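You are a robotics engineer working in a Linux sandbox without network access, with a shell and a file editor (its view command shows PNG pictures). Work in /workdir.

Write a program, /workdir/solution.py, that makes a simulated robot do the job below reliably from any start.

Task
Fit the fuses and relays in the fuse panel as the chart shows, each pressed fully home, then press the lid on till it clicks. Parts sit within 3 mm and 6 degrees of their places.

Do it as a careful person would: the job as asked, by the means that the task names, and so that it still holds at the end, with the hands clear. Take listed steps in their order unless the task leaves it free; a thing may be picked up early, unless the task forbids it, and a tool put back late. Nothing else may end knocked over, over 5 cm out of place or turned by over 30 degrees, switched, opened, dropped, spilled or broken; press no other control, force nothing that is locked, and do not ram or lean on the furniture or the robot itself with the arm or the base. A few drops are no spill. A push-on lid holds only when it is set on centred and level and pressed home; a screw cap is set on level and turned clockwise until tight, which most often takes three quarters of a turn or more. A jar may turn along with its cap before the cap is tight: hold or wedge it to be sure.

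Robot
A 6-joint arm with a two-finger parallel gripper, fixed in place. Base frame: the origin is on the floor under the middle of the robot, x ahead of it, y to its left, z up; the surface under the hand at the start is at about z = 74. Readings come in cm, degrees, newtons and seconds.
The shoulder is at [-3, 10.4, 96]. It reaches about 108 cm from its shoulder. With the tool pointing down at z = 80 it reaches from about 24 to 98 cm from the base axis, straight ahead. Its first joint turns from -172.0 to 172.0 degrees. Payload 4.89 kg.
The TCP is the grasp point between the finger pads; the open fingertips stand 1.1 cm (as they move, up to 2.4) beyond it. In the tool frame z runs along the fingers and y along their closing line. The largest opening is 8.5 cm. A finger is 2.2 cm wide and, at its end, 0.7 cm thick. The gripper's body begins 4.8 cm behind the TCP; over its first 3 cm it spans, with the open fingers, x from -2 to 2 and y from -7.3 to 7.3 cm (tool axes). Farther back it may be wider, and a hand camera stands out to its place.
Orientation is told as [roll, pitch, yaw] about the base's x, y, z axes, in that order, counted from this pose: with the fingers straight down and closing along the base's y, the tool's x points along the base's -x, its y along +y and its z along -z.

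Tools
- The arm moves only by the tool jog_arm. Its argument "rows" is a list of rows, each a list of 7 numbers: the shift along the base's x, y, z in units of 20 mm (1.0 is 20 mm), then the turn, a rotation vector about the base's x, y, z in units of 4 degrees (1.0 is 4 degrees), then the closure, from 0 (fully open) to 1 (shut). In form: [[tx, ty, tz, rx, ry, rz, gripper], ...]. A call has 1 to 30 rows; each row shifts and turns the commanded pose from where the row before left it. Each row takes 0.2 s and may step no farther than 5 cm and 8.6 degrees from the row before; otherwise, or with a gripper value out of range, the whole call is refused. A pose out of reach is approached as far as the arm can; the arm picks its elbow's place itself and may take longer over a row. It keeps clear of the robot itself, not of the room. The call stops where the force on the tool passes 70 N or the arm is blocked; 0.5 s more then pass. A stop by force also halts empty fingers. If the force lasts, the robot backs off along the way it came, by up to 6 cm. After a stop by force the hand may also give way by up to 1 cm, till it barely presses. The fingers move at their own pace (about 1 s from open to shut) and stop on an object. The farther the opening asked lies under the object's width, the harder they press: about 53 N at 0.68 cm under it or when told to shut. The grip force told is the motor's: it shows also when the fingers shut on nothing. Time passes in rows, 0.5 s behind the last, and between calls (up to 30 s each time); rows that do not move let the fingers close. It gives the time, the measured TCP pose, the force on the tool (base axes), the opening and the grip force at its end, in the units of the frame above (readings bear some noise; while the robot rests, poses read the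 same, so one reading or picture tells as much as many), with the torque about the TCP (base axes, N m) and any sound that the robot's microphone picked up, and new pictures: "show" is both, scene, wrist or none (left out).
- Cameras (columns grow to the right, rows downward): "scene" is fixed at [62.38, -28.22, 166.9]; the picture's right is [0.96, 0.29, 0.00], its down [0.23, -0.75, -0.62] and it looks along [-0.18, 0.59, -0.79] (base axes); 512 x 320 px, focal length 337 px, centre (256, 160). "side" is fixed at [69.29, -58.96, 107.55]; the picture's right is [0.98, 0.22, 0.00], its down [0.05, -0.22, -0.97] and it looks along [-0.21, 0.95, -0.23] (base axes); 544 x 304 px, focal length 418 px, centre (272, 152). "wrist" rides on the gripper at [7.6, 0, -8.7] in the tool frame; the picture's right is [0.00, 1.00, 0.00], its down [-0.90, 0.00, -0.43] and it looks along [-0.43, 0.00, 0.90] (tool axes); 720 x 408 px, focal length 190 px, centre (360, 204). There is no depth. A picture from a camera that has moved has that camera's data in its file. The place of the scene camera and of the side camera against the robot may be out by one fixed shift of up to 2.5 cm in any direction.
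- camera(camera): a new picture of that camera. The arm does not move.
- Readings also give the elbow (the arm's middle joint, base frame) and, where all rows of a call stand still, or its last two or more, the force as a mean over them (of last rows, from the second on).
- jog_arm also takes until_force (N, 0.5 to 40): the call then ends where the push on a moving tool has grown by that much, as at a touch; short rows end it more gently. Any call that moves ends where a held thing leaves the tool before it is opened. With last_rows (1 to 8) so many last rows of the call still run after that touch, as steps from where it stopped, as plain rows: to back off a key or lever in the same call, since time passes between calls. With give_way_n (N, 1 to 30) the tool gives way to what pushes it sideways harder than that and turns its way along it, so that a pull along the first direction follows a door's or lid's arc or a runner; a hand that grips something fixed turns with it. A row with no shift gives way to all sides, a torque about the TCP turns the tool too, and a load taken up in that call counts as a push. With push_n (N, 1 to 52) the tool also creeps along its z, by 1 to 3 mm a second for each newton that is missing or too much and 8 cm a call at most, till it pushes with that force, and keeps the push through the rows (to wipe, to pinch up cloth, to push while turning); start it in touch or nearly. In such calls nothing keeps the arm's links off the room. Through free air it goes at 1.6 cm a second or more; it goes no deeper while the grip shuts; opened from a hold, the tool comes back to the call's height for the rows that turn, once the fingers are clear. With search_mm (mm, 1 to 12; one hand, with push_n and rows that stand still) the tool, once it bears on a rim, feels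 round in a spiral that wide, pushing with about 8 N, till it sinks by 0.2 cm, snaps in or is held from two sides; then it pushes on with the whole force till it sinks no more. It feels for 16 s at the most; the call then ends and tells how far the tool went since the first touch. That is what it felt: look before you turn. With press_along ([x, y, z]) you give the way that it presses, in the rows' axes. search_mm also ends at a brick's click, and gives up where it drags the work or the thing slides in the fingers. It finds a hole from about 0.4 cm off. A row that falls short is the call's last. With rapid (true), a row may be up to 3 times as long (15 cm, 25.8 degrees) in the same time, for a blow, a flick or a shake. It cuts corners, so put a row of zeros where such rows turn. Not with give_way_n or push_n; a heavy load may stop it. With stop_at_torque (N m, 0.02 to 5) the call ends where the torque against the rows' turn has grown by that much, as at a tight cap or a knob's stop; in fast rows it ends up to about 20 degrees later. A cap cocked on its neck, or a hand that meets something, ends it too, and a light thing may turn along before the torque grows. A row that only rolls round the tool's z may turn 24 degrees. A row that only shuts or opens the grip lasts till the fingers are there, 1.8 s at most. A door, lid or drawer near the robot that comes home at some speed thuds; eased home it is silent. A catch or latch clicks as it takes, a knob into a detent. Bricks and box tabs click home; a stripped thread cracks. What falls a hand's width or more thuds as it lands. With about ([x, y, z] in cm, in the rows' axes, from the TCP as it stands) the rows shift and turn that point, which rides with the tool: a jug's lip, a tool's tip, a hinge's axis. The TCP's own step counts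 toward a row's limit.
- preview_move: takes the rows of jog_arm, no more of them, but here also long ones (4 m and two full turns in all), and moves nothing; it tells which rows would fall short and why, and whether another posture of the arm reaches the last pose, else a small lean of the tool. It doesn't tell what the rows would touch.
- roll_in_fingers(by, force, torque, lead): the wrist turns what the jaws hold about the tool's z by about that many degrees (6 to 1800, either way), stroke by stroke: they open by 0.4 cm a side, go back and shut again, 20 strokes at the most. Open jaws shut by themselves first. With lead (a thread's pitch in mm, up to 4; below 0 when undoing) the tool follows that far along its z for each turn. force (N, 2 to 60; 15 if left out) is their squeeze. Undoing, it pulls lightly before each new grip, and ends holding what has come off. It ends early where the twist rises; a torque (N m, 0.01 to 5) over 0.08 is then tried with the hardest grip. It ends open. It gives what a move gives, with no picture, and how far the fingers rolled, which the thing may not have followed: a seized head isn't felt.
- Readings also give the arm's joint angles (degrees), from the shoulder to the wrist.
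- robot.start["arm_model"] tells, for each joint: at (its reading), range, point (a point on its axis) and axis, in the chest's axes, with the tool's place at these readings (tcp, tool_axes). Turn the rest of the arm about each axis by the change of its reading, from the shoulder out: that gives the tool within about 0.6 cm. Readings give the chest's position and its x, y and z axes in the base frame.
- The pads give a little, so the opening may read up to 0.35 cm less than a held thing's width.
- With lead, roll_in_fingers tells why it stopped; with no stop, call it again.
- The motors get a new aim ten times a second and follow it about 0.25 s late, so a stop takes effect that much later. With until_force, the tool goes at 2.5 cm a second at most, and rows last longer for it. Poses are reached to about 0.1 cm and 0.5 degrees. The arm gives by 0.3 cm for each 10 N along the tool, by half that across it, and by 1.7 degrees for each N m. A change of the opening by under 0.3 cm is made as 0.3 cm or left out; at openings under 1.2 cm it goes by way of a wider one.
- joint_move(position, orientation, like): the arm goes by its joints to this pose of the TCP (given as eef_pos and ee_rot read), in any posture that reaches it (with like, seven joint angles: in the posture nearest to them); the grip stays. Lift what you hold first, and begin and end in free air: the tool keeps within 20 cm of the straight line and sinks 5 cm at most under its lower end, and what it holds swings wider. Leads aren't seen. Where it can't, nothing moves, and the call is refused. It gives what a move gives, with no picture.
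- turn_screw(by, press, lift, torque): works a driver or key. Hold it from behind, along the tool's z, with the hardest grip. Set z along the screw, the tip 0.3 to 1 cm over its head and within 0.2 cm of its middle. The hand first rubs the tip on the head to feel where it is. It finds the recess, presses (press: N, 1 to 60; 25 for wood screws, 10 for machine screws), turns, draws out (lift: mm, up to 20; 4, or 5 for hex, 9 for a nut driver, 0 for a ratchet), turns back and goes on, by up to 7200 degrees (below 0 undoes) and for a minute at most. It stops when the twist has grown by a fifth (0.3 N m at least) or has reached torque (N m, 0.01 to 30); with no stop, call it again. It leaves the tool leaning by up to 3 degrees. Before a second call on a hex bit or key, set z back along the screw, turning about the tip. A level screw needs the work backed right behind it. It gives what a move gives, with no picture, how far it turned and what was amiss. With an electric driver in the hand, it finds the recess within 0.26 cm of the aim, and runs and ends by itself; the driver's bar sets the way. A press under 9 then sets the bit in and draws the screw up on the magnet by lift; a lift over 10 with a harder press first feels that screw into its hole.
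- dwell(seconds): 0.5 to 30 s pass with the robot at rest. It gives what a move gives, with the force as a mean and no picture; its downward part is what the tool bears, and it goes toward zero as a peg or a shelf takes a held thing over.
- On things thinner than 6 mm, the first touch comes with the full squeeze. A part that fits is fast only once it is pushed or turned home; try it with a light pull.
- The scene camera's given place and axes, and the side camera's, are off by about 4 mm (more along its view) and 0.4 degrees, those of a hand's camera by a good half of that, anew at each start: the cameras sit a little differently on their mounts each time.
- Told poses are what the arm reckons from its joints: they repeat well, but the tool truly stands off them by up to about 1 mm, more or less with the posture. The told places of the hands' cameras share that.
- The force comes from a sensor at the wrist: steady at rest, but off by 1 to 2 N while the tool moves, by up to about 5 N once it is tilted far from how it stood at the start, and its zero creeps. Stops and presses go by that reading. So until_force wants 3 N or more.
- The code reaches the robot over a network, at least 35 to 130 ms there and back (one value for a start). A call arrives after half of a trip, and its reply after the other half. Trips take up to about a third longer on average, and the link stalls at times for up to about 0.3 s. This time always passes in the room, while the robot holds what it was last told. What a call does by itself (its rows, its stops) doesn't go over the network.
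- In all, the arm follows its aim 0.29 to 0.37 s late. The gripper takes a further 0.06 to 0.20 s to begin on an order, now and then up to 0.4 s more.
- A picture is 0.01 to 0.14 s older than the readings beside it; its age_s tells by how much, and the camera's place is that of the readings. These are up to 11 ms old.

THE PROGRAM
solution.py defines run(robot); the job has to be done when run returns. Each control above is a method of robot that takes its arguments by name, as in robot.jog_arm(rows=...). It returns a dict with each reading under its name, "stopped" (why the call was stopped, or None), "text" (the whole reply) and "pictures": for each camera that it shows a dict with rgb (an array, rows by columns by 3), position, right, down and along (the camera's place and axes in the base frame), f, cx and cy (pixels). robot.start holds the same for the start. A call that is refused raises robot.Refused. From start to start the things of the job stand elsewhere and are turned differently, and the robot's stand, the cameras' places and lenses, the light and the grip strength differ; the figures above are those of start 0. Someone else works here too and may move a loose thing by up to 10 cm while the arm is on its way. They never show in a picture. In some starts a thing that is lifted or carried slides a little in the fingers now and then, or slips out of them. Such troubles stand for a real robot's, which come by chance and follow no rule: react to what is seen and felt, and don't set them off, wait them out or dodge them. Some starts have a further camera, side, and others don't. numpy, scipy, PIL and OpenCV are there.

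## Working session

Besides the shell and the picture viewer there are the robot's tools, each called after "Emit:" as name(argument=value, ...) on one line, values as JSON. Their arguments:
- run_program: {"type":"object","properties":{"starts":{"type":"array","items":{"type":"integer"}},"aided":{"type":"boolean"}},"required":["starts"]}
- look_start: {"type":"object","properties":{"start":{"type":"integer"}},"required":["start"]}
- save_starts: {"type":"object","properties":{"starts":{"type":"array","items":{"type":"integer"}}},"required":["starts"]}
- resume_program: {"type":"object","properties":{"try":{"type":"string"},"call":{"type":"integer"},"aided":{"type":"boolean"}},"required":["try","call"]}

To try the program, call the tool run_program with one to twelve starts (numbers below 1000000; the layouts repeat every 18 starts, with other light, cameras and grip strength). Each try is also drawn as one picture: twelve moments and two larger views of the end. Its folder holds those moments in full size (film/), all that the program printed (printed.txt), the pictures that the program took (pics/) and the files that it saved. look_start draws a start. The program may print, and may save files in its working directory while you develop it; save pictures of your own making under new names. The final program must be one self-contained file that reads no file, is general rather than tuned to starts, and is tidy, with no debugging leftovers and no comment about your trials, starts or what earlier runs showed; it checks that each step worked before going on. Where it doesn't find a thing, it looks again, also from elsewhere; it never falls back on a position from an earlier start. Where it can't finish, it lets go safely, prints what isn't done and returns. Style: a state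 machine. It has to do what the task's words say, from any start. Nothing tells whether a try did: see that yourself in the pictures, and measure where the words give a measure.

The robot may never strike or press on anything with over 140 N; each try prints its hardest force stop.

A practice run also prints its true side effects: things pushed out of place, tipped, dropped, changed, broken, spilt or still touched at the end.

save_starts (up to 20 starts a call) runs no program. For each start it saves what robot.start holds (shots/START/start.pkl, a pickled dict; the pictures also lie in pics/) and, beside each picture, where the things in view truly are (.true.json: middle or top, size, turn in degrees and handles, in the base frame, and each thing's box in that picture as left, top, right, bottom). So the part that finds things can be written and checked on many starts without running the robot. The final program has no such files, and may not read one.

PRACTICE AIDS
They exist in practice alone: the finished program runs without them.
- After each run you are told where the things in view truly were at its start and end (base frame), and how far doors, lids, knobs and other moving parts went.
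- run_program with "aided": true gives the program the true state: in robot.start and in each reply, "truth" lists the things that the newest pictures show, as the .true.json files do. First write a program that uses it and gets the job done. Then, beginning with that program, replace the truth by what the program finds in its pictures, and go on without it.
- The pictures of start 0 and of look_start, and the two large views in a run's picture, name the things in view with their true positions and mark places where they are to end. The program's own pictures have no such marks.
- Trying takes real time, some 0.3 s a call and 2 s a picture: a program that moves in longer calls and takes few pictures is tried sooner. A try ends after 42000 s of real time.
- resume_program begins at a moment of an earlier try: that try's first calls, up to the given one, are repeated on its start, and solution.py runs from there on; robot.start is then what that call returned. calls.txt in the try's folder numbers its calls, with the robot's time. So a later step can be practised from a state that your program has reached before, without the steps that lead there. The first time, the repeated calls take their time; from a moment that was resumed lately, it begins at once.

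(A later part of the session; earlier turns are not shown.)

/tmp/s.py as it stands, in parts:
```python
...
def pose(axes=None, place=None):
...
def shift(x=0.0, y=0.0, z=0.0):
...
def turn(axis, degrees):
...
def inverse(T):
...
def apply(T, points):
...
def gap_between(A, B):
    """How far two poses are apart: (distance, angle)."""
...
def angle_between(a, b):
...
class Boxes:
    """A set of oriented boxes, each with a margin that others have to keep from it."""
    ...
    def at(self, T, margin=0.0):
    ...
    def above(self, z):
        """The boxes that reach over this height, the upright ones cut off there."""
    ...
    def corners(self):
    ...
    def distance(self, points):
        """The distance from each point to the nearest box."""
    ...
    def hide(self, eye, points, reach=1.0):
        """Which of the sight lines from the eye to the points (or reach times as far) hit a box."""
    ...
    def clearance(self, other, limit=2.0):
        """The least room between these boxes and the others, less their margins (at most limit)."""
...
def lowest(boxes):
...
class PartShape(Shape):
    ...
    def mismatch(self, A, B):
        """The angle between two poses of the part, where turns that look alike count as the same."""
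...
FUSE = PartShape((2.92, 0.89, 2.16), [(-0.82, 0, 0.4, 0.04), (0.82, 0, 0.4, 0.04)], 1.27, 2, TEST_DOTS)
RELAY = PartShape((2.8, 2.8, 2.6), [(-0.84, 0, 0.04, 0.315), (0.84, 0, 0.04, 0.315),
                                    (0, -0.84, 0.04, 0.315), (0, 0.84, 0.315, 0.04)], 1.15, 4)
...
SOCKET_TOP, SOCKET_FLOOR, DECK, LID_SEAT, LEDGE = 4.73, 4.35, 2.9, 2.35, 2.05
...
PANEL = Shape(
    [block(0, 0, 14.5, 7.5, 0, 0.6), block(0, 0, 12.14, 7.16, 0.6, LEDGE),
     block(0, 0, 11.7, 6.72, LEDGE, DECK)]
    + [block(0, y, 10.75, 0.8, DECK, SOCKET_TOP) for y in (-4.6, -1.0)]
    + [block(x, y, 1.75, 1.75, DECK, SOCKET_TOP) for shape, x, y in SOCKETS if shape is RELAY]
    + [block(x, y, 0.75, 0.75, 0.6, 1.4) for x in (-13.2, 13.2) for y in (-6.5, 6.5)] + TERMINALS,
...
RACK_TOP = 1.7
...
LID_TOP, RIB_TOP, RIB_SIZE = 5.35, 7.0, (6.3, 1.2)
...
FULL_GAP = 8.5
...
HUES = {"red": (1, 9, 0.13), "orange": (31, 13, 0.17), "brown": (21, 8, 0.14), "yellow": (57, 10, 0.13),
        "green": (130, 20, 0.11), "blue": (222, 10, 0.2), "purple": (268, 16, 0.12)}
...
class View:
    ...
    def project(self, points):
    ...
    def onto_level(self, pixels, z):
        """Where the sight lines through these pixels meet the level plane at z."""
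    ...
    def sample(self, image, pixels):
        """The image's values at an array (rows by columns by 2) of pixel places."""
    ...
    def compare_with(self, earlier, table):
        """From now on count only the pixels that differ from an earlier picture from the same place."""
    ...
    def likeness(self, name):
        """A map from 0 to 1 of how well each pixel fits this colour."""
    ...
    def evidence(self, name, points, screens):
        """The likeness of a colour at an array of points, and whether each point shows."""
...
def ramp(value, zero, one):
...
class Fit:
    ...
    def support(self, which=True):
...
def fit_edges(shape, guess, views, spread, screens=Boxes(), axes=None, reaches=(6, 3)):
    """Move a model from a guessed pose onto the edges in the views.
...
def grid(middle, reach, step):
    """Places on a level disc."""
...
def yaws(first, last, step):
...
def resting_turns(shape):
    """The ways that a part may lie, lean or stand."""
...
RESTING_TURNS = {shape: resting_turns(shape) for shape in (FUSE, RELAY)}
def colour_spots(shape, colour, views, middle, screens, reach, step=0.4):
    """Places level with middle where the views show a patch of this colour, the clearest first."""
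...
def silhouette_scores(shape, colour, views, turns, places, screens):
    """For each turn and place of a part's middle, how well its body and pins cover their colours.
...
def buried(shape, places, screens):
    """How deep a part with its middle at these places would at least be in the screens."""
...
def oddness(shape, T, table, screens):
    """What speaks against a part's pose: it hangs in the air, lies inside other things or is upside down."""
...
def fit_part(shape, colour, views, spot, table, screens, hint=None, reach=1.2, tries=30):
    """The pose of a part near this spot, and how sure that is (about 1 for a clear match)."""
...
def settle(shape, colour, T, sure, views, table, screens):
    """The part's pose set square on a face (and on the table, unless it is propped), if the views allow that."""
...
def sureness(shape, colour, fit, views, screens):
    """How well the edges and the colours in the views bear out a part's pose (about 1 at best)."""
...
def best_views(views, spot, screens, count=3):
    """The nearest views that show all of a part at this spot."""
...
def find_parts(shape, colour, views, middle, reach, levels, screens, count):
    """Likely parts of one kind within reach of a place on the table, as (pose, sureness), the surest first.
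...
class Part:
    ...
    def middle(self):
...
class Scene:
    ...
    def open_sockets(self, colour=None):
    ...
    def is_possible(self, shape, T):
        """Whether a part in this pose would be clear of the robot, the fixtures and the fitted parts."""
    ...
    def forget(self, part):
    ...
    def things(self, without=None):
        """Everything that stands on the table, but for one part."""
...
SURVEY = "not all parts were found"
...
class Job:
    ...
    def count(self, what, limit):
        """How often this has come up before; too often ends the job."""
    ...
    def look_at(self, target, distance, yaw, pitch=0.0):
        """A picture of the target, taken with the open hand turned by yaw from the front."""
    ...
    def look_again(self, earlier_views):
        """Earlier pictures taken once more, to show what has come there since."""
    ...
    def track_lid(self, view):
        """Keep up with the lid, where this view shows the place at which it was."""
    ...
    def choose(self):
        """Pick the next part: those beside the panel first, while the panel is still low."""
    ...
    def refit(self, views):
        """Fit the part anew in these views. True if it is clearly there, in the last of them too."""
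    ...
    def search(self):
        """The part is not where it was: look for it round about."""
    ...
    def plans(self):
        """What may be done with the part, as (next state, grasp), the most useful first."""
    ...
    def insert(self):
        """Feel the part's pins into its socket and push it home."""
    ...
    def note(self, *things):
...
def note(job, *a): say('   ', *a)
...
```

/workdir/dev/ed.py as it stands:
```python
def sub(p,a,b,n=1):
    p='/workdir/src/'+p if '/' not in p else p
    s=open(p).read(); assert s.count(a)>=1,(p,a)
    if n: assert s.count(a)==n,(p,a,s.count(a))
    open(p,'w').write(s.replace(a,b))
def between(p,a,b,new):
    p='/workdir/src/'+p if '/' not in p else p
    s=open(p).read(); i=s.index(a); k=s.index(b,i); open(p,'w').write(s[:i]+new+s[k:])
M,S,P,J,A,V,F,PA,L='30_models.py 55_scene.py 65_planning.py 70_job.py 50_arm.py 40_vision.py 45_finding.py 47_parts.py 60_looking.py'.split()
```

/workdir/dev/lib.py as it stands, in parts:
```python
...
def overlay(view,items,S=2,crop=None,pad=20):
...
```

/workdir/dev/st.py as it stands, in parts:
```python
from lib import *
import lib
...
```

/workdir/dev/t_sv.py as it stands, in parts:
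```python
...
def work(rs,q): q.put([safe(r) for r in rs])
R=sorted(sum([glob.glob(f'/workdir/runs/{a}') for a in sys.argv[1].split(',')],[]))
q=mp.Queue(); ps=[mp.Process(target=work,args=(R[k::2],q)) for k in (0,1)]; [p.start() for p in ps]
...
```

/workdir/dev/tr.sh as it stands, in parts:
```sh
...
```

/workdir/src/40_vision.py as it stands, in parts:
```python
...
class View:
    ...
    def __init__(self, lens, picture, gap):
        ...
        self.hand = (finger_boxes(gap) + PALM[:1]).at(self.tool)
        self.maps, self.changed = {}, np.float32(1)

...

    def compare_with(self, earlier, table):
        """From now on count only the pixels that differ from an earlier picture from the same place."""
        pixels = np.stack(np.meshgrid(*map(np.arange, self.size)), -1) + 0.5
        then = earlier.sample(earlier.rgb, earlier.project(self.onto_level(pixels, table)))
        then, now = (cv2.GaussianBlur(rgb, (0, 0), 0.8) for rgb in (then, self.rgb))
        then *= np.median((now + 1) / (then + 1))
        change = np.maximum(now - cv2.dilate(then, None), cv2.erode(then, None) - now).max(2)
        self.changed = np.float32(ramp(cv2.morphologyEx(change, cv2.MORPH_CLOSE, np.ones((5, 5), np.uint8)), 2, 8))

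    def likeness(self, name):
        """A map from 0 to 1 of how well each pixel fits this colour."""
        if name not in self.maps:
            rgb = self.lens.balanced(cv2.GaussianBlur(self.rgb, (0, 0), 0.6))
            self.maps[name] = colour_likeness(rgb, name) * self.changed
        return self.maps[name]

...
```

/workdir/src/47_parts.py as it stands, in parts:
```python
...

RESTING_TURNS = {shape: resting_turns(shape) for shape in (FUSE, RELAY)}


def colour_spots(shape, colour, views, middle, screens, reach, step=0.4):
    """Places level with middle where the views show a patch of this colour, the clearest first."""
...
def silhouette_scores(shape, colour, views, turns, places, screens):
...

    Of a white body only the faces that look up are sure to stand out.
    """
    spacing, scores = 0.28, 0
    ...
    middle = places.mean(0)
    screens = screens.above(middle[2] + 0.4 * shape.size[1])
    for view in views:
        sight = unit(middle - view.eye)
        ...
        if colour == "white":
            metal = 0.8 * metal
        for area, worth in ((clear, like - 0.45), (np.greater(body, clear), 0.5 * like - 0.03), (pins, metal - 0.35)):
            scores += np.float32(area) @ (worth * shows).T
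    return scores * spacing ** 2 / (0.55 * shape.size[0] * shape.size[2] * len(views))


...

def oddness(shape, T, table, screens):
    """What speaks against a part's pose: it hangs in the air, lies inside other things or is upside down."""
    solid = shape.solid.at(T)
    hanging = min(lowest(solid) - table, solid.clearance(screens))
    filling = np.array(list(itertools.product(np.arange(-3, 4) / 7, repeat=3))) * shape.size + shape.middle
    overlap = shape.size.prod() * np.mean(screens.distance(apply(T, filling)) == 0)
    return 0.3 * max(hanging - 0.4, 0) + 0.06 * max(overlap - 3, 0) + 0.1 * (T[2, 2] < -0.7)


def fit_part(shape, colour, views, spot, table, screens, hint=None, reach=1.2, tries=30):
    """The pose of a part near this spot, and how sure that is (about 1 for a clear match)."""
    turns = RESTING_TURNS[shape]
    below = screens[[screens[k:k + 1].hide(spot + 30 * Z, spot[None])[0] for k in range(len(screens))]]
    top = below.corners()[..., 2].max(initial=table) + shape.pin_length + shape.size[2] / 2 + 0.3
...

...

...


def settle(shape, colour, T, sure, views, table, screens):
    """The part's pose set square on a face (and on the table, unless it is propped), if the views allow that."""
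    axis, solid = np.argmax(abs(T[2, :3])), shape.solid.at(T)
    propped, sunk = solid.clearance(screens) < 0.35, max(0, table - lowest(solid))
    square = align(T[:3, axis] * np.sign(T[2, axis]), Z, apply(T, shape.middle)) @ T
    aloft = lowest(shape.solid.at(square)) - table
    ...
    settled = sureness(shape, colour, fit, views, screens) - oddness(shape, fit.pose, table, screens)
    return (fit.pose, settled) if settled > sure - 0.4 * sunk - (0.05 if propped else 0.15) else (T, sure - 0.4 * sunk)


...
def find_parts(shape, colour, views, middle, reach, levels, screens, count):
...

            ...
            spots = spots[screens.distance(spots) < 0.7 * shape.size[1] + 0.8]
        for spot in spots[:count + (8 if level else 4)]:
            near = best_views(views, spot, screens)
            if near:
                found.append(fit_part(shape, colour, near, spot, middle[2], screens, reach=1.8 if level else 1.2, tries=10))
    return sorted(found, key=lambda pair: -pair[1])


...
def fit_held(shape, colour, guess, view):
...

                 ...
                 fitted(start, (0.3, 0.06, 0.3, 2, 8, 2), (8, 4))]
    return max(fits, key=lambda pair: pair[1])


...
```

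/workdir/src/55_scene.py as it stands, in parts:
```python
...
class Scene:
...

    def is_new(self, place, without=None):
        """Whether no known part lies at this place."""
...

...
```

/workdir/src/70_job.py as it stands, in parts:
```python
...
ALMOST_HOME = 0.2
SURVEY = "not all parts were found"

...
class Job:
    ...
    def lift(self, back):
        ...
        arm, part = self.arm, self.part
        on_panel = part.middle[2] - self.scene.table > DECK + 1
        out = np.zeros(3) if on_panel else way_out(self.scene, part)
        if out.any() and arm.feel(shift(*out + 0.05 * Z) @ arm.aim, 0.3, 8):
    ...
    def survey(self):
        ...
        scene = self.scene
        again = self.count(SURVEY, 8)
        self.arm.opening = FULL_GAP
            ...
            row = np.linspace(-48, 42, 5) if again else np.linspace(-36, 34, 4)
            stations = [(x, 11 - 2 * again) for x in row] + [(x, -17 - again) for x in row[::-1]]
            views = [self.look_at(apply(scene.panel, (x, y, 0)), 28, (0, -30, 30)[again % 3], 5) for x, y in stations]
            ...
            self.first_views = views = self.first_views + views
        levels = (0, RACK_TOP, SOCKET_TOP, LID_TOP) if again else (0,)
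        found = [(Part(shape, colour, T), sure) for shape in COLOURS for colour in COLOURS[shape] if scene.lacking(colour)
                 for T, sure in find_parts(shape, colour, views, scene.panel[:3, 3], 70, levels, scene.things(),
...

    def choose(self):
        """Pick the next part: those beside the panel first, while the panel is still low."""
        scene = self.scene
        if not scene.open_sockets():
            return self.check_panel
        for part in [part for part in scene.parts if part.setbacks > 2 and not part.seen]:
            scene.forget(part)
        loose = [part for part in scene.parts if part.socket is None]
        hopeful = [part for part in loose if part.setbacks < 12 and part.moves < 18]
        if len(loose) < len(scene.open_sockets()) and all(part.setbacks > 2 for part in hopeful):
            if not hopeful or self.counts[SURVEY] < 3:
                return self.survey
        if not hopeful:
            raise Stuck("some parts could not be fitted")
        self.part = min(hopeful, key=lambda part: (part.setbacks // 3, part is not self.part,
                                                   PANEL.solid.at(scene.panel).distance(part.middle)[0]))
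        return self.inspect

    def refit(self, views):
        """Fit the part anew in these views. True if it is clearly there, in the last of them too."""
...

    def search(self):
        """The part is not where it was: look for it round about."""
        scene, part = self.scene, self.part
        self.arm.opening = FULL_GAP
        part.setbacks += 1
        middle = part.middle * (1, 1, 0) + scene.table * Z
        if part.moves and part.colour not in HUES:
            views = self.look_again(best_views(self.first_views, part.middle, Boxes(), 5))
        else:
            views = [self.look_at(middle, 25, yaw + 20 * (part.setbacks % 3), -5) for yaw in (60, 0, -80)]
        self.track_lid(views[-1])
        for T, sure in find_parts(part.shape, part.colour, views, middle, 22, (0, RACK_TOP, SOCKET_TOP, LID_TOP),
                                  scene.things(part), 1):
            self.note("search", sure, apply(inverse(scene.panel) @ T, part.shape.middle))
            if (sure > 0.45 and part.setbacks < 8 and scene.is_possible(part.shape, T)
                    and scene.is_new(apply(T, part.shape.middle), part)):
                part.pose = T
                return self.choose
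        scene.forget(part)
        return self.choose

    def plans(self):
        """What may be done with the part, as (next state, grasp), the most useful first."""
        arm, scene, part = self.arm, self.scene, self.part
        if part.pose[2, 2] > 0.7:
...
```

View /workdir/v/a.png

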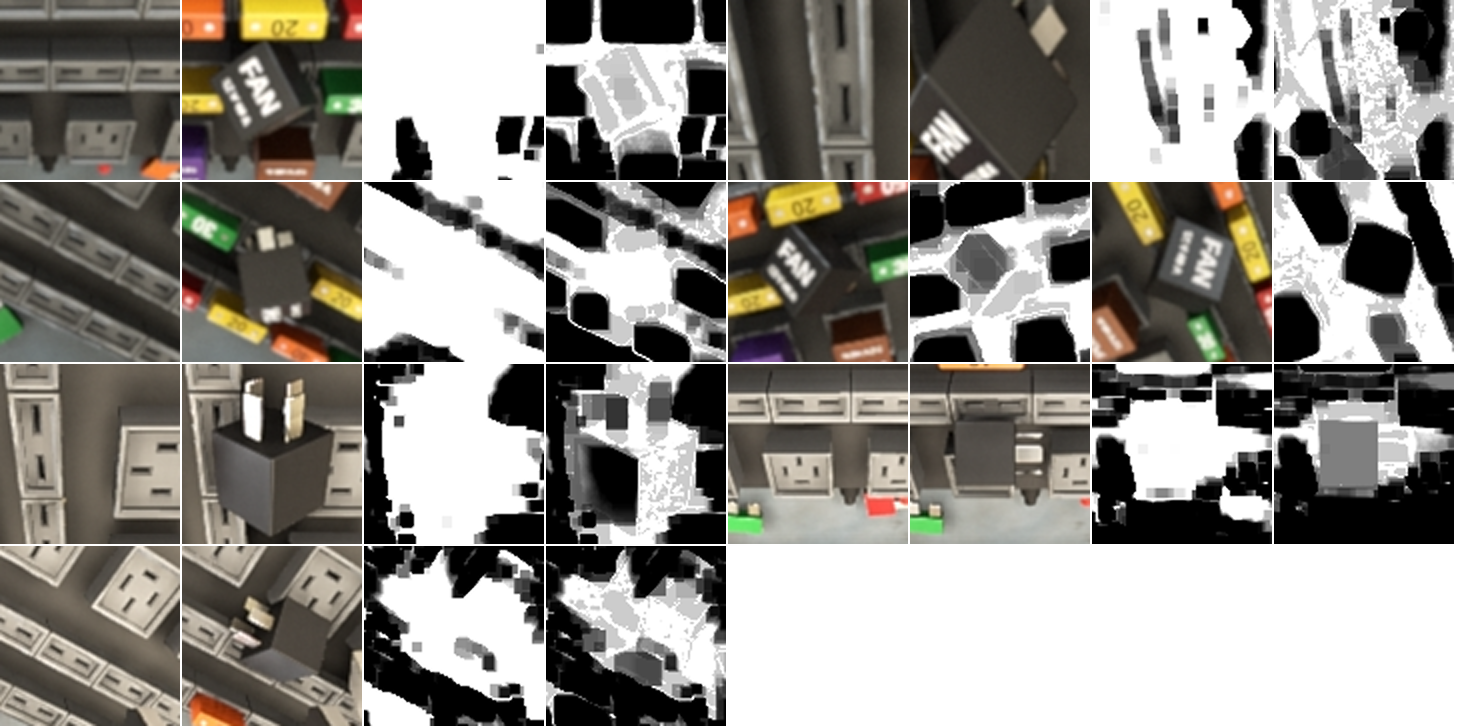

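```bash
cd /workdir/dev; cat > /tmp/b2.py <<'E'
import sys; sys.path.insert(0,'/workdir/dev')
from t_blk import *
ims=[]; out={}
for name,n0,n1 in (('019_start54',565,576),('019_start54',576,580),('019_start54',1131,1135),('019_start56',526,537),('019_start56',1478,1482),('018_start48',251,255)):
    R=Run(name); vs=R.views(n0,n1); t=truth_of(vs,'black'); c=np.array(t['centre']); job=R.job(n1); sc=job.scene
    blk=[p for p in sc.parts if p.colour=='black']; screens=sc.things(blk[0] if blk else None)
    vs=best_views(vs,c,screens); res=[]; t0=time.time()
    for Q in Rotation.random(1500,random_state=1).as_matrix():
        if abs(angle_between(Q[:,2],Z)-t['tilt'])>12: continue
        T=pose(Q,c)@shift(z=-(2.6-1.15)/2)
        f=fit_edges(RELAY,T,vs,(.3,.3,.3,10,10,10),screens,reaches=(5,3)); res.append((f.support(),sureness(RELAY,'black',f,vs,screens),oddness(RELAY,f.pose,sc.table,screens),np.linalg.norm(apply(f.pose,(0,0,.725))-c),f.pose))
    res.sort(key=lambda r:-r[0]); print(name,n0,t['tilt'],len(res),round((time.time()-t0)/len(res),3),'s each',np.array([r[:4] for r in res[:4]]).round(2).tolist(),res[0][4][2,:3])
    out[name,n0]=res[0][4]
    for v in vs: ims.append(overlay(v,[(RELAY,res[0][4],(255,0,255))],3,c,40))
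sheet(ims,W=1460)
E
OMP_NUM_THREADS=1 python3 /tmp/b2.py
```

```text
019_start54 565 47 223 0.048 s each [[0.54, 0.64, 0.0, 0.08], [0.53, 0.63, 0.0, 0.08], [0.48, 0.59, 0.0, 0.08], [0.44, 0.56, 0.0, 0.1]] [ 0.75 -0.01  0.67]
019_start54 576 47 223 0.037 s each [[0.56, 0.42, 0.0, 0.06], [0.56, 0.41, 0.0, 0.06], [0.51, 0.38, 0.0, 0.47], [0.45, 0.34, 0.0, 0.06]] [ 0.72 -0.    0.7 ]
019_start54 1131 47 223 0.035 s each [[0.52, 0.4, 0.0, 0.06], [0.51, 0.39, 0.0, 0.07], [0.49, 0.38, 0.0, 0.07], [0.47, 0.35, 0.0, 0.26]] [ 0.72 -0.03  0.69]
019_start56 526 90 307 0.056 s each [[0.74, 0.7, 0.0, 0.11], [0.74, 0.7, 0.0, 0.11], [0.73, 0.69, 0.0, 0.08], [0.73, 0.69, 0.0, 0.11]] [ 0.71  0.71 -0.  ]
019_start56 1478 90 307 0.036 s each [[0.8, 0.58, 0.0, 0.1], [0.8, 0.58, 0.0, 0.1], [0.77, 0.55, 0.0, 0.1], [0.76, 0.55, 0.0, 0.09]] [0.7  0.71 0.02]
018_start48 251 54 245 0.038 s each [[0.73, 0.72, 0.0, 0.09], [0.72, 0.71, 0.0, 0.08], [0.72, 0.71, 0.0, 0.11], [0.71, 0.71, 0.0, 0.09]] [0.62 0.56 0.56]
```

View /workdir/v/a.png

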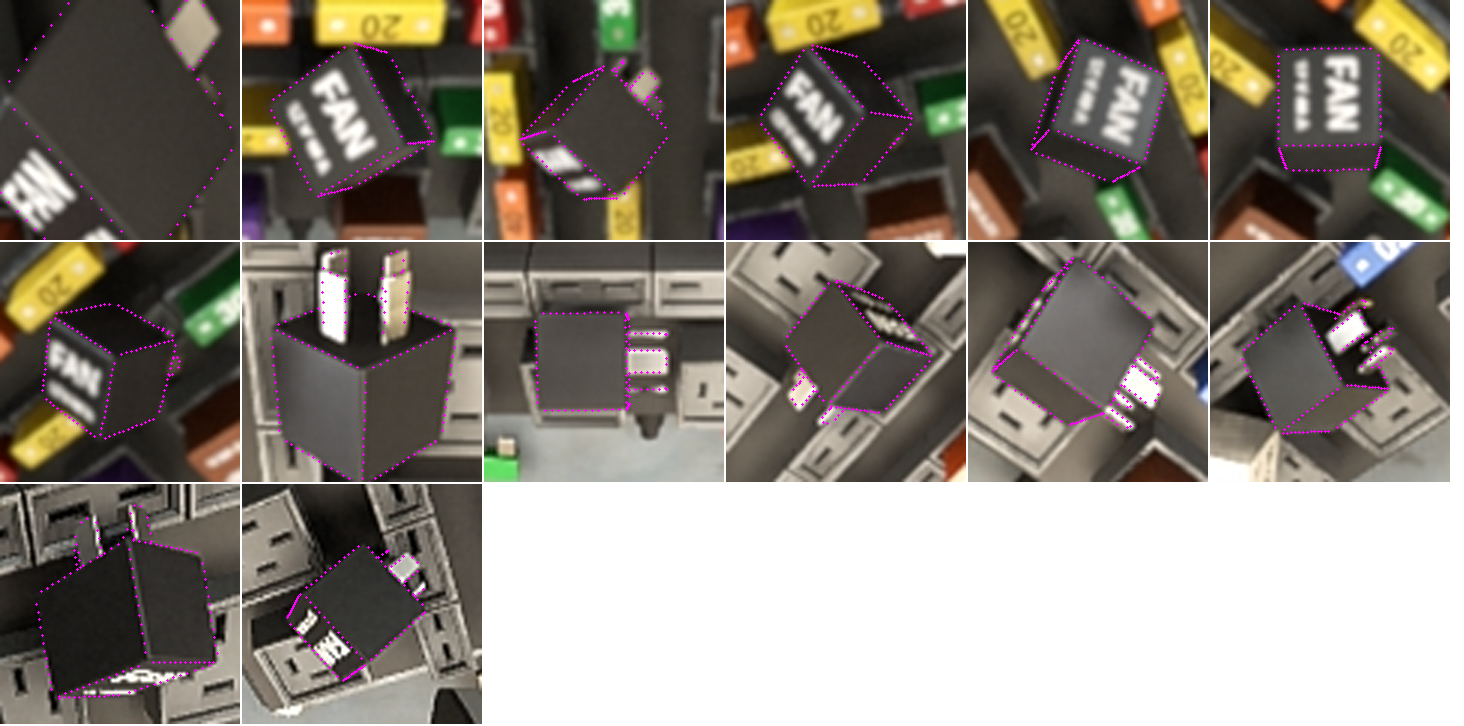

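```bash
cd /workdir/dev; python3 - <<'E'
from ed import *
between(V,'    def compare_with(','    def likeness(','''    def compare_with(self, earlier, table):
        """From now on give less weight to the pixels that are as in an earlier picture from the same place."""
        pixels = np.stack(np.meshgrid(*map(np.arange, self.size)), -1) + 0.5
        then = earlier.sample(earlier.rgb, earlier.project(self.onto_level(pixels, table)))
        then, now = (np.log(cv2.GaussianBlur(abs(rgb), (0, 0), 0.8) + 30) for rgb in (then, self.rgb))
        then += np.median(now - then)
        change = np.maximum(now - cv2.dilate(then, None), cv2.erode(then, None) - now).max(2)
        change = cv2.morphologyEx(change, cv2.MORPH_CLOSE, np.ones((5, 5), np.uint8))
        self.weight = np.float32(0.45 + 0.55 * ramp(change, 0.08, 0.25))

''')
sub(V,"self.maps, self.changed = {}, np.float32(1)","self.maps, self.weight = {}, np.float32(1)")
sub(V,"* self.changed","* self.weight")
sub(PA,'''    Of a white body only the faces that look up are sure to stand out.
''','''    Of a white body only the faces that look up are sure to stand out; a black one in front of
    other things need only be dark.
''')
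sub(PA,'''    screens = screens.above(middle[2] + 0.4 * shape.size[1])
    for view in views:''','''    things, screens = screens, screens.above(middle[2] + 0.4 * shape.size[1])
    for view in views:''')
sub(PA,'''            metal = 0.8 * metal
''','''            metal = 0.8 * metal
        if colour == "black":
            dark, over_table = view.evidence("dark", places[:, None] + offsets, things)
            like = np.maximum(like, dark * (1 - over_table))
''')
sub(PA,'''RESTING_TURNS = {shape: resting_turns(shape) for shape in (FUSE, RELAY)}
''','''RESTING_TURNS = {shape: resting_turns(shape) for shape in (FUSE, RELAY)}
TUMBLED_TURNS = {shape: [yaw @ turn(X, tilt) @ roll for tilt in (45, 68, 90, 112, 140) for yaw in yaws(0, 360, 20)
                         for roll in yaws(0, 360 / len(shape.alike), 22.5)] for shape in (FUSE, RELAY)}
''')
sub(PA,'''    turns = RESTING_TURNS[shape]
''','''    turns = RESTING_TURNS[shape] + (TUMBLED_TURNS[shape] if spot[2] > table + DECK else [])
''')
E
cat > t_lost.py <<'E'
from t_blk import *
import multiprocessing as mp
cv2.setNumThreads(1)
def one(name):
    R=Run(name); out=[]; seen=Counter(); ims=[]
    for n0,n1,colour in R.spans('search',('black','white')):
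        vs=R.views(n0,n1)
        if not vs or not vs[0].earlier: continue
        t=truth_of(vs,colour); key=tuple(t['centre']) if t else None
        seen[key]+=1
        if seen[key]>2: continue
        job=R.job(n1); sc=job.scene; part=job.part; P=inverse(sc.panel)
        screens=sc.things(part); middle=np.r_[t['centre'][:2] if t else part.middle[:2],sc.table]+(2.1,-1.3,0); t0=time.time()
        found=find_parts(RELAY,colour,vs,middle,22,(0,RACK_TOP,SOCKET_TOP,LID_TOP),screens,1)
        found=[(T,s) for T,s in found if sc.is_possible(RELAY,T)]
        err=lambda T: np.linalg.norm(apply(T,(0,0,.725))-t['centre'])+abs(angle_between(T[:3,2],Z)-t['tilt'])/30 if t else 99
        f=lambda L:' '.join('%.2f e%.1f %s'%(s,err(T),apply(P@T,RELAY.middle).round().astype(int)) for T,s in L)
        print(name,n0,colour,apply(P,t['centre']).round(1) if t else None,t and t['tilt'],'| real',f([x for x in found if err(x[0])<.7][:1]),'| near',f([x for x in found if .7<=err(x[0])<5][:1]),'| far',f([x for x in found if err(x[0])>=5][:1]),round(time.time()-t0),flush=True)
        if len(sys.argv)>2 and t:
            for v in best_views(vs,np.array(t['centre']),screens,2): ims+=[overlay(v,[(RELAY,found[0][0],(255,0,255))] if found else [],2,np.array(t['centre']),45),overlay(grey(v,np.maximum(v.likeness(colour),v.likeness('dark')*(colour=='black'))),[],2,np.array(t['centre']),45)]
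    return ims
def work(rs,q): q.put(sum([one(r) for r in rs],[]))
N=[os.path.basename(r) for a in sys.argv[1].split(',') for r in sorted(glob.glob(f'/workdir/runs/{a}'))]
q=mp.Queue(); ps=[mp.Process(target=work,args=(N[k::2],q)) for k in (0,1)]; [p.start() for p in ps]
ims=q.get()+q.get()
if ims: sheet(ims[:64],W=1460)
E
OMP_NUM_THREADS=1 timeout 570 python3 t_lost.py '019_start5[46]' x
```

```text
019_start56 106 white [8.2 1.  6. ] 80 | real  | near 0.86 e3.0 [8 1 6] | far 0.21 e13.0 [-4  3  7] 7
019_start54 565 black [-1.7 -1.5  6.3] 47 | real  | near 0.52 e2.3 [-2 -2  6] | far 0.29 e7.5 [-5  4  6] 24
019_start56 526 black [1.5 0.8 5.8] 90 | real  | near 0.43 e4.5 [5 1 4] | far 0.28 e10.5 [10  1  4] 22
019_start54 580 black [-1.7 -1.5  6.3] 47 | real  | near 0.53 e2.4 [-2 -2  6] | far 0.30 e7.7 [-5  4  6] 24
019_start56 1553 black [2.2 0.8 5.8] 90 | real  | near 0.43 e3.5 [3 1 4] | far 0.38 e5.4 [5 1 4] 20
019_start56 1580 white [20.1 12.4  1.4] 90 | real 0.73 e0.0 [21 12  1] | near  | far  1
019_start54 1034 white [-7.5 -2.3  7.7] 104 | real  | near 0.78 e3.2 [-7 -3  8] | far 0.35 e25.9 [-32  -4   3] 9
019_start54 1059 white [ 9.6 14.4  1.4] 90 | real  | near 0.59 e1.1 [10 15  1] | far 0.13 e17.6 [-1  3  8] 5
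```

View /workdir/v/a.png

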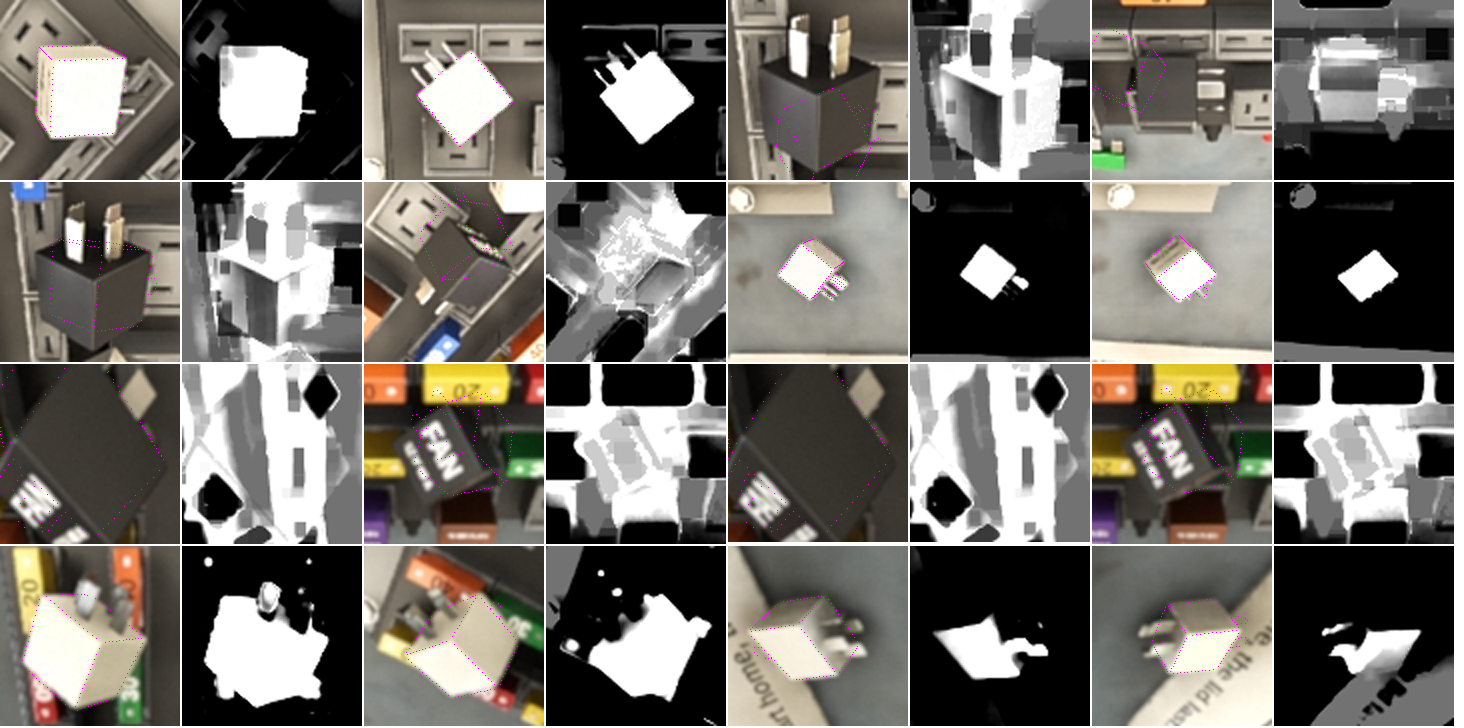

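```bash
cd /workdir/dev; cat > /tmp/b3.py <<'E'
import sys; sys.path.insert(0,'/workdir/dev')
from t_blk import *
cv2.setNumThreads(1)
CUBE=Rotation.create_group('O').as_matrix()
C=(('019_start54',565,576),('019_start56',526,537),('019_start56',1553,1563),('018_start48',251,255))
for name,n0,n1 in C[int(sys.argv[1])::2]:
    R=Run(name); vs=R.views(n0,n1); t=truth_of(vs,'black'); c=np.array(t['centre']); job=R.job(n1); sc=job.scene
    blk=[p for p in sc.parts if p.colour=='black']; screens=sc.things(blk[0] if blk else None); P=inverse(sc.panel)
    for level in (SOCKET_TOP,):
        m=np.r_[c[:2],sc.table]; tall=screens.above(m[2]+level+1.96)
        print(name,n0,'true',apply(P,c),'spots',[apply(P,s).round(1).tolist() for s in colour_spots(RELAY,'black',vs,m+level*Z,tall,22)[:4]])
    vs=best_views(vs,c,screens); res=[]
    print('  dists',[round(np.linalg.norm(v.eye-c),1) for v in vs])
    for Q in Rotation.random(1000,random_state=1).as_matrix():
        if abs(angle_between(Q[:,2],Z)-t['tilt'])>12: continue
        f=fit_edges(RELAY,pose(Q,c)@shift(z=-.725),vs,(.3,.3,.3,10,10,10),screens,reaches=(5,3)); res.append((f.support(),f.pose,f))
    _,T0,f0=max(res,key=lambda r:r[0]); mid=apply(T0,RELAY.middle); print('  best',f0.support(),sureness(RELAY,'black',f0,vs,screens))
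    turns=RESTING_TURNS[RELAY]+TUMBLED_TURNS[RELAY]
    places=np.vstack([grid(np.r_[mid[:2]+(.5,-.4),z],1.8,.3) for z in np.arange(mid[2]-2.3,mid[2]+2,.35)])
    S=silhouette_scores(RELAY,'black',vs,turns,places,screens)-0.5*buried(RELAY,places,screens)
    order=np.argsort(-S.max(1)); e=np.linalg.norm(places[S.argmax(1)]-mid,axis=1)
    ang=np.array([min(gap_between(pose(T[:3,:3]@g),pose(T0[:3,:3]))[1] for g in CUBE) for T in turns])
    print('  top place err',e[order[:12]].round(1),'cube ang',ang[order[:12]].round(),'first good rank',[int(k) for k in np.nonzero((e[order]<.7)&(ang[order]<17))[0][:5]])
    for reaches,spread in (((5,3),(.4,.4,.3,10,10,10)),((10,5,3),(.7,.7,.7,12,12,12)),((14,8,4),(.8,.8,.8,14,14,14))):
        hits=[];t0=time.time()
        for n,k in enumerate(order[:200]):
            T=shift(*places[S[k].argmax()])@turns[k]@shift(*-RELAY.middle)
            f=fit_edges(RELAY,T,vs,spread,screens,reaches=reaches)
            if np.linalg.norm(apply(f.pose,RELAY.middle)-mid)<.3 and min(gap_between(pose(f.pose[:3,:3]@g),pose(T0[:3,:3]))[1] for g in CUBE)<7: hits.append((n,round(f.support(),2)))
        print('  ',reaches,hits[:10],len(hits),round(time.time()-t0),flush=True)
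E
export OMP_NUM_THREADS=1; python3 /tmp/b3.py 0 > /tmp/a.txt & python3 /tmp/b3.py 1 > /tmp/b.txt; wait; cat /tmp/a.txt /tmp/b.txt
```

```text
019_start54 565 true [-1.66 -1.48  6.29] spots [[-25.7, -8.6, 6.7], [-1.9, -1.2, 6.7], [-6.5, -27.8, 6.7], [4.0, -2.6, 6.7]]
  dists [np.float64(12.5), np.float64(16.1), np.float64(17.4)]
  best 0.5433837320711963 0.6647334766353346
  top place err [1.1 1.  0.9 0.3 0.6 1.1 0.9 1.  0.3 0.9 0.9 0.5] cube ang [34. 44. 37. 55. 33. 43. 48. 22. 51. 45. 34. 50.] first good rank [192, 279, 334, 344, 364]
   (5, 3) [(192, 0.43)] 1 8
   (10, 5, 3) [(192, 0.53)] 1 10
   (14, 8, 4) [(67, 0.54), (192, 0.53)] 2 10
019_start56 1553 true [2.17 0.82 5.78] spots [[2.2, 1.9, 6.7], [-9.4, -2.3, 6.7], [24.2, -4.8, 6.7], [-18.2, -3.2, 6.7]]
  dists [np.float64(14.1), np.float64(17.6), np.float64(18.0)]
  best 0.7467504341786022 0.7903511831422398
  top place err [1.7 1.7 1.7 1.7 1.7 1.7 1.7 1.7 1.7 1.7 1.9 1.9] cube ang [23. 20. 45. 33. 34. 42. 25. 16. 26. 32. 25. 25.] first good rank [142]
   (5, 3) [] 0 7
   (10, 5, 3) [(142, 0.74), (185, 0.7)] 2 9
   (14, 8, 4) [(7, 0.58), (18, 0.56), (38, 0.62), (58, 0.59), (108, 0.74), (109, 0.61), (142, 0.73)] 7 10
019_start56 526 true [1.46 0.82 5.78] spots [[2.6, 1.9, 6.7], [-14.1, -1.2, 6.7], [16.8, -10.5, 6.7], [4.3, -27.5, 6.7]]
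  dists [np.float64(13.7), np.float64(17.7), np.float64(17.8)]
  best 0.7382259818121342 0.7756292457525513
  top place err [0.6 1.7 0.9 0.9 0.6 0.6 0.6 0.9 0.6 0.2 0.9 0.9] cube ang [60. 45. 47. 54. 27. 45. 25. 45. 53. 23. 51. 39.] first good rank [21, 34, 62, 99, 170]
   (5, 3) [(21, 0.74), (99, 0.46), (170, 0.62)] 3 8
   (10, 5, 3) [(6, 0.54), (9, 0.74), (21, 0.74), (34, 0.57), (49, 0.7), (57, 0.56), (80, 0.56), (87, 0.47), (92, 0.55), (99, 0.46)] 14 10
   (14, 8, 4) [(9, 0.73), (21, 0.74), (34, 0.56), (37, 0.39), (49, 0.58), (57, 0.56), (62, 0.74), (66, 0.57), (69, 0.72), (70, 0.53)] 23 10
018_start48 251 true [-5.41  1.12  5.46] spots [[-19.6, -9.6, 6.7], [-11.1, -4.5, 6.7], [13.0, -6.0, 6.7], [-6.5, -2.8, 6.7]]
  dists [np.float64(15.5), np.float64(18.8)]
  best 0.726918489573912 0.9106374244079288
  top place err [0.9 1.1 1.6 2.  2.  1.6 0.9 1.6 0.9 1.5 1.6 1.6] cube ang [30. 59. 37. 53. 49. 46. 38. 49. 25. 48. 44. 55.] first good rank [238, 466]
   (5, 3) [] 0 5
   (10, 5, 3) [(8, 0.66)] 1 6
   (14, 8, 4) [(23, 0.71), (30, 0.67), (95, 0.48), (158, 0.47)] 4 6
```

```bash
cd /workdir/dev; python3 - <<'E'
from ed import *
between(PA,'def fit_part(','def settle(','''def fit_part(shape, colour, views, spot, table, screens, hint=None, tries=30):
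    """The pose of a part near this spot, and how sure that is (about 1 for a clear match).

    A part on top of other things may lie in any way and stands out less, so it takes a wider search.
    """
    perched = spot[2] > table + DECK
    turns = RESTING_TURNS[shape] + TUMBLED_TURNS[shape] * int(perched)
    below = screens[[screens[k:k + 1].hide(spot + 30 * Z, spot[None])[0] for k in range(len(screens))]]
    top = below.corners()[..., 2].max(initial=table) + shape.pin_length + shape.size[2] / 2 + 0.3
    heights = np.arange(table + shape.size[1] / 2, max(top, spot[2] + 0.5), 0.35)
    places = np.vstack([grid((spot[0], spot[1], z), 1.8 if perched else 1.2, 0.3) for z in heights])
    scores = silhouette_scores(shape, colour, views, turns, places, screens)
    depths = np.array([-shape.solid.at(T @ shift(*-shape.middle)).corners()[..., 2].min() for T in turns])
    aloft = places[:, 2] - depths[:, None] - table
    scores -= 2 * np.maximum(-aloft - 0.15, 0) + 0.03 * abs(aloft) + 0.5 * buried(shape, places, screens)

    def fitted(guess, spread=(0.4, 0.4, 0.3, 10, 10, 10), reaches=(5, 3)):
        fit = fit_edges(shape, guess, views, spread, screens, reaches=reaches)
        return fit.pose, sureness(shape, colour, fit, views, screens) - oddness(shape, fit.pose, table, screens)

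    guesses, fits = [], [] if hint is None else [fitted(hint, (0.3, 0.3, 0.2, 3, 3, 5))]
    for k in np.argsort(-scores.max(1)):
        T = shift(*places[scores[k].argmax()]) @ turns[k] @ shift(*-shape.middle)
        if all(shape.mismatch(T, other) > 20 for other in guesses[-30:]):
            guesses.append(T)
            fits.append(fitted(T, (0.8, 0.8, 0.8, 14, 14, 14), (14, 8, 4)) if perched else fitted(T))
            if len(guesses) >= (5 if surest(fits)[1] > 0.88 else 120 if perched else tries):
                break
    if shape is RELAY:
        for T, _ in sorted(fits, key=lambda fit: -fit[1])[:4 if perched else 1]:
            fits += [fitted(T @ shift(*shape.middle) @ way @ shift(*-shape.middle)) for way in OTHER_FACES]
    return settle(shape, colour, *surest(fits), views, table, screens)


def surest(fits):
    return max(fits, key=lambda fit: fit[1])


''')
sub(PA,'''    return max(fits, key=lambda pair: pair[1])
''','''    return surest(fits)
''')
sub(PA,'''for shape in (FUSE, RELAY)}


def colour_spots''','''for shape in (FUSE, RELAY)}
OTHER_FACES = [turn(axis, angle) for axis in (X, Y) for angle in (90, 180, -90)]
LEVELS = (0, RACK_TOP, SOCKET_TOP)


def colour_spots''')
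sub(PA,'''        for spot in spots[:count + (8 if level else 4)]:''','''        for spot in spots[:count + 4]:''')
sub(PA,'''screens, reach=1.8 if level else 1.2, tries=10))
''','''screens, tries=10))
        if sum(sure > 0.8 for _, sure in found) >= count:
            break
''')
sub(J,"        levels = (0, RACK_TOP, SOCKET_TOP, LID_TOP) if again else (0,)\n","        levels = LEVELS if again % 2 else (0,)\n")
between(J,'    def search(self):','    def plans(self):','''    def search(self):
        """The part is not where it was: look for it round about.

        A black or white one is told from the panel and the racks by what has changed since the first pictures.
        """
        scene, part = self.scene, self.part
        self.arm.opening = FULL_GAP
        part.setbacks += 1
        middle = part.middle * (1, 1, 0) + scene.table * Z
        if part.colour in HUES:
            views = [self.look_at(middle, 25, yaw + 20 * (part.setbacks % 3), -5) for yaw in (60, 0, -80)]
        else:
            views = self.look_again(best_views(self.first_views, part.middle, Boxes(), 5))
        self.track_lid(views[-1])
        for T, sure in find_parts(part.shape, part.colour, views, middle, 22, LEVELS, scene.things(part), 1):
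            self.note("search", sure, apply(inverse(scene.panel) @ T, part.shape.middle))
            if (sure > (0.45 if part.colour in HUES else 0.55) and scene.is_possible(part.shape, T)
                    and scene.is_new(apply(T, part.shape.middle), part)):
                part.pose = T
                return self.choose
        scene.forget(part)
        return self.survey if part.seen else self.choose

''')
between(J,'    def choose(self):','    def refit(self','''    def choose(self):
        """Pick the next part: any that lies on the panel, then those beside it while the panel is still low."""
        scene = self.scene
        if not scene.open_sockets():
            return self.check_panel
        loose = [part for part in scene.parts if part.socket is None]
        for part in loose:
            if part.setbacks > (11 if part.seen else 2) or part.moves > 17:
                scene.forget(part)
                return self.survey if part.seen else self.choose
        if len(loose) < len(scene.open_sockets()) and all(part.setbacks > 2 for part in loose):
            if not loose or self.counts[SURVEY] < 3:
                return self.survey
        self.part = min(loose, key=lambda part: (not scene.on_panel(part), part.setbacks // 3, part is not self.part,
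                                                 PANEL.solid.at(scene.panel).distance(part.middle)[0]))
        return self.inspect

''')
sub(J,"        on_panel = part.middle[2] - self.scene.table > DECK + 1\n","        on_panel = self.scene.on_panel(part)\n")
sub(S,'''    def is_new(self''','''    def on_panel(self, part):
        x, y, z = apply(inverse(self.panel), part.middle)
        return abs(x) < 13 and abs(y) < 8 and z > DECK

    def is_new(self''')
sub(J,'SURVEY = "not all parts were found"','SURVEY = "not all parts could be found and fitted"')
sub(J,"again = self.count(SURVEY, 8)","again = self.count(SURVEY, 12)")
sub(J,"[(x, 11 - 2 * again) for x in row] + [(x, -17 - again) for x in row[::-1]]","[(x, 11 - again) for x in row] + [(x, -17 - again % 8) for x in row[::-1]]")
E
sed -i 's/(0,RACK_TOP,SOCKET_TOP,LID_TOP)/LEVELS/' t_lost.py t_search.py
OMP_NUM_THREADS=1 timeout 570 python3 t_lost.py '019_start5[46]' x
```

```text
019_start56 106 white [8.2 1.  6. ] 80 | real 0.87 e0.1 [8 1 6] | near 0.51 e2.6 [8 1 6] | far 0.27 e13.6 [-4  3  7] 31
019_start54 565 black [-1.7 -1.5  6.3] 47 | real 0.53 e0.6 [-2 -2  7] | near 0.39 e4.1 [-4 -3  5] | far 0.44 e5.5 [ 2 -3  5] 89
019_start56 526 black [1.5 0.8 5.8] 90 | real 0.78 e0.1 [2 1 6] | near 0.51 e3.8 [0 1 4] | far 0.33 e6.8 [6 0 5] 98
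019_start54 580 black [-1.7 -1.5  6.3] 47 | real 0.54 e0.4 [-2 -2  7] | near 0.27 e4.3 [0 1 4] | far 0.45 e5.7 [ 2 -3  5] 102
019_start56 1553 black [2.2 0.8 5.8] 90 | real 0.78 e0.1 [3 1 6] | near 0.49 e3.2 [1 1 5] | far 0.41 e11.8 [-9 -3  5] 82
019_start56 1580 white [20.1 12.4  1.4] 90 | real  | near  | far 0.19 e5.2 [19 11  2] 1
019_start54 1034 white [-7.5 -2.3  7.7] 104 | real 0.85 e0.1 [-7 -3  7] | near  | far 0.44 e6.1 [-6 -3  5] 58
019_start54 1059 white [ 9.6 14.4  1.4] 90 | real  | near 0.59 e1.1 [10 15  1] | far -0.02 e21.9 [-3 -3  4] 12
```

```bash
cd /workdir/dev; cat > /tmp/b4.py <<'E'
import sys; sys.path.insert(0,'/workdir/dev')
from t_blk import *
R=Run('019_start56'); n0=1580; n1=[b for a,b,c in R.spans('search',('white',)) if a==n0][0]
vs=R.views(n0,n1); t=truth_of(vs,'white'); c=np.array(t['centre']); job=R.job(n1); sc=job.scene; P=inverse(sc.panel); screens=sc.things(job.part)
m=np.r_[c[:2],sc.table]+(2.1,-1.3,0)
sp=colour_spots(RELAY,'white',vs,m,screens,22); print(apply(P,c),apply(P,sp))
ims=[]
for v in vs: ims+=[overlay(v,[],2,c,45),overlay(grey(v,v.likeness('white')),[],2,c,45)]
sheet(ims)
for s in sp[:2]:
    near=best_views(vs,s,screens)
    for tries in (10,30):
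        T,u=fit_part(RELAY,'white',near,s,sc.table,screens,tries=tries); print(len(near),apply(P@T,RELAY.middle),u)
E
OMP_NUM_THREADS=1 python3 /tmp/b4.py; W=100 ./tr.sh 019 56 | grep -A3 "^1580"
```

```text
[20.11 12.44  1.38] [[20.82 12.44  1.96]]
3 [19.1  10.59  2.45] 0.19150652359361192
3 [19.1  10.59  2.45] 0.19150652359361192
1580 pic 350 t 4012.0 search white relay set 3 mv 4
 search 0.73 [20.51 12.05 1.4 ]
1590 pic 355 t 4030.3 choose
1590 pic 355 t 4030.3 inspect white relay set 4 mv 4
```

View /workdir/v/a.png

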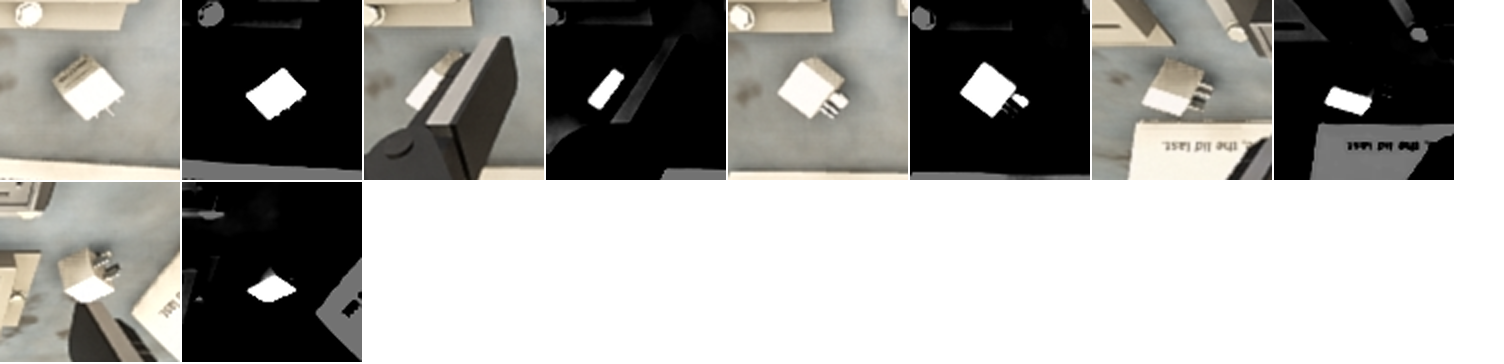

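```bash
cd /workdir/dev; python3 - <<'E'
from ed import *
between(PA,'def oddness(','def fit_part(','''def oddness(shape, T, table, screens):
    """What speaks against a part's pose: it hangs in the air, is sunk in something or is upside down."""
    solid = shape.solid.at(T)
    aloft = lowest(solid) - table
    hanging = min(aloft, solid.clearance(screens))
    filling = np.array(list(itertools.product(np.arange(-3, 4) / 7, repeat=3))) * shape.size + shape.middle
    overlap = shape.size.prod() * np.mean(screens.distance(apply(T, filling)) == 0)
    excess = np.maximum([hanging - 0.4, -aloft - 0.15, overlap - 3, T[2, 2] < -0.7], 0)
    return excess @ (0.3, 0.5, 0.06, 0.1)


''')
sub(PA,"    propped, sunk = solid.clearance(screens) < 0.35, max(0, table - lowest(solid))\n","    propped = solid.clearance(screens) < 0.35\n")
sub(PA,"settled > sure - 0.4 * sunk - (0.05 if propped else 0.15) else (T, sure - 0.4 * sunk)","settled > sure - (0.05 if propped else 0.15) else (T, sure)")
sub(PA,"OTHER_FACES = [turn(axis, angle) for axis in (X, Y) for angle in (90, 180, -90)]","CUBE_FACES = [turn(X, angle) for angle in (0, 90, 180, -90)] + [turn(Y, angle) for angle in (90, -90)]")
sub(PA,'''        for T, _ in sorted(fits, key=lambda fit: -fit[1])[:4 if perched else 1]:
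            fits += [fitted(T @ shift(*shape.middle) @ way @ shift(*-shape.middle)) for way in OTHER_FACES]
''','''        for T, _ in sorted(fits, key=lambda fit: -fit[1])[:6 if perched else 1]:
            fits += [fitted(T @ shift(*shape.middle) @ way @ shift(*-shape.middle)) for way in CUBE_FACES]
''')
E
export OMP_NUM_THREADS=1; python3 /tmp/b4.py; for c in black white brown purple fuse; do python3 t_close.py $c | tail -6; done
```

```text
[20.11 12.44  1.38] [[20.82 12.44  1.96]]
3 [20.51 12.05  1.4 ] 0.7300496322726635
3 [20.51 12.05  1.4 ] 0.7300496322726635
015_start17 black relay [ 0.87  0.77 70.13  0.  ]
89 sure [0.77 0.88 0.93 0.97] err [0.09 0.17 0.87]
84 sure [0.71 0.8  0.85 0.89] err [0.09 0.15 0.22]
015_start36 brown relay [ 0.28  0.8  91.02 91.  ]
79 sure [0.62 0.67 0.77 0.81] err [0.09 0.15 0.28]
76 sure [0.64 0.75 0.82 0.87] err [0.09 0.13 0.2 ]
015_start21 yellow fuse [0.47 0.66 0.   0.  ]
015_start31 blue fuse [0.3  0.49 0.   0.  ]
016_start24 blue fuse [ 0.26  0.94 90.   90.  ]
016_start32 green fuse [ 0.69  0.57 75.56 90.  ]
016_start62 green fuse [ 0.2   0.48 90.    0.  ]
231 sure [0.48 0.67 0.77 0.92] err [0.11 0.18 0.69]
```

```bash
cd /workdir/dev; export OMP_NUM_THREADS=1; timeout 1500 python3 t_lost.py '019_start5*' > /tmp/lost.txt 2>&1; sort /tmp/lost.txt
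```

```text
Still running in the background as job /tmp/bash_jobs.1000/4b3153d5c40c (pid 9899).
```

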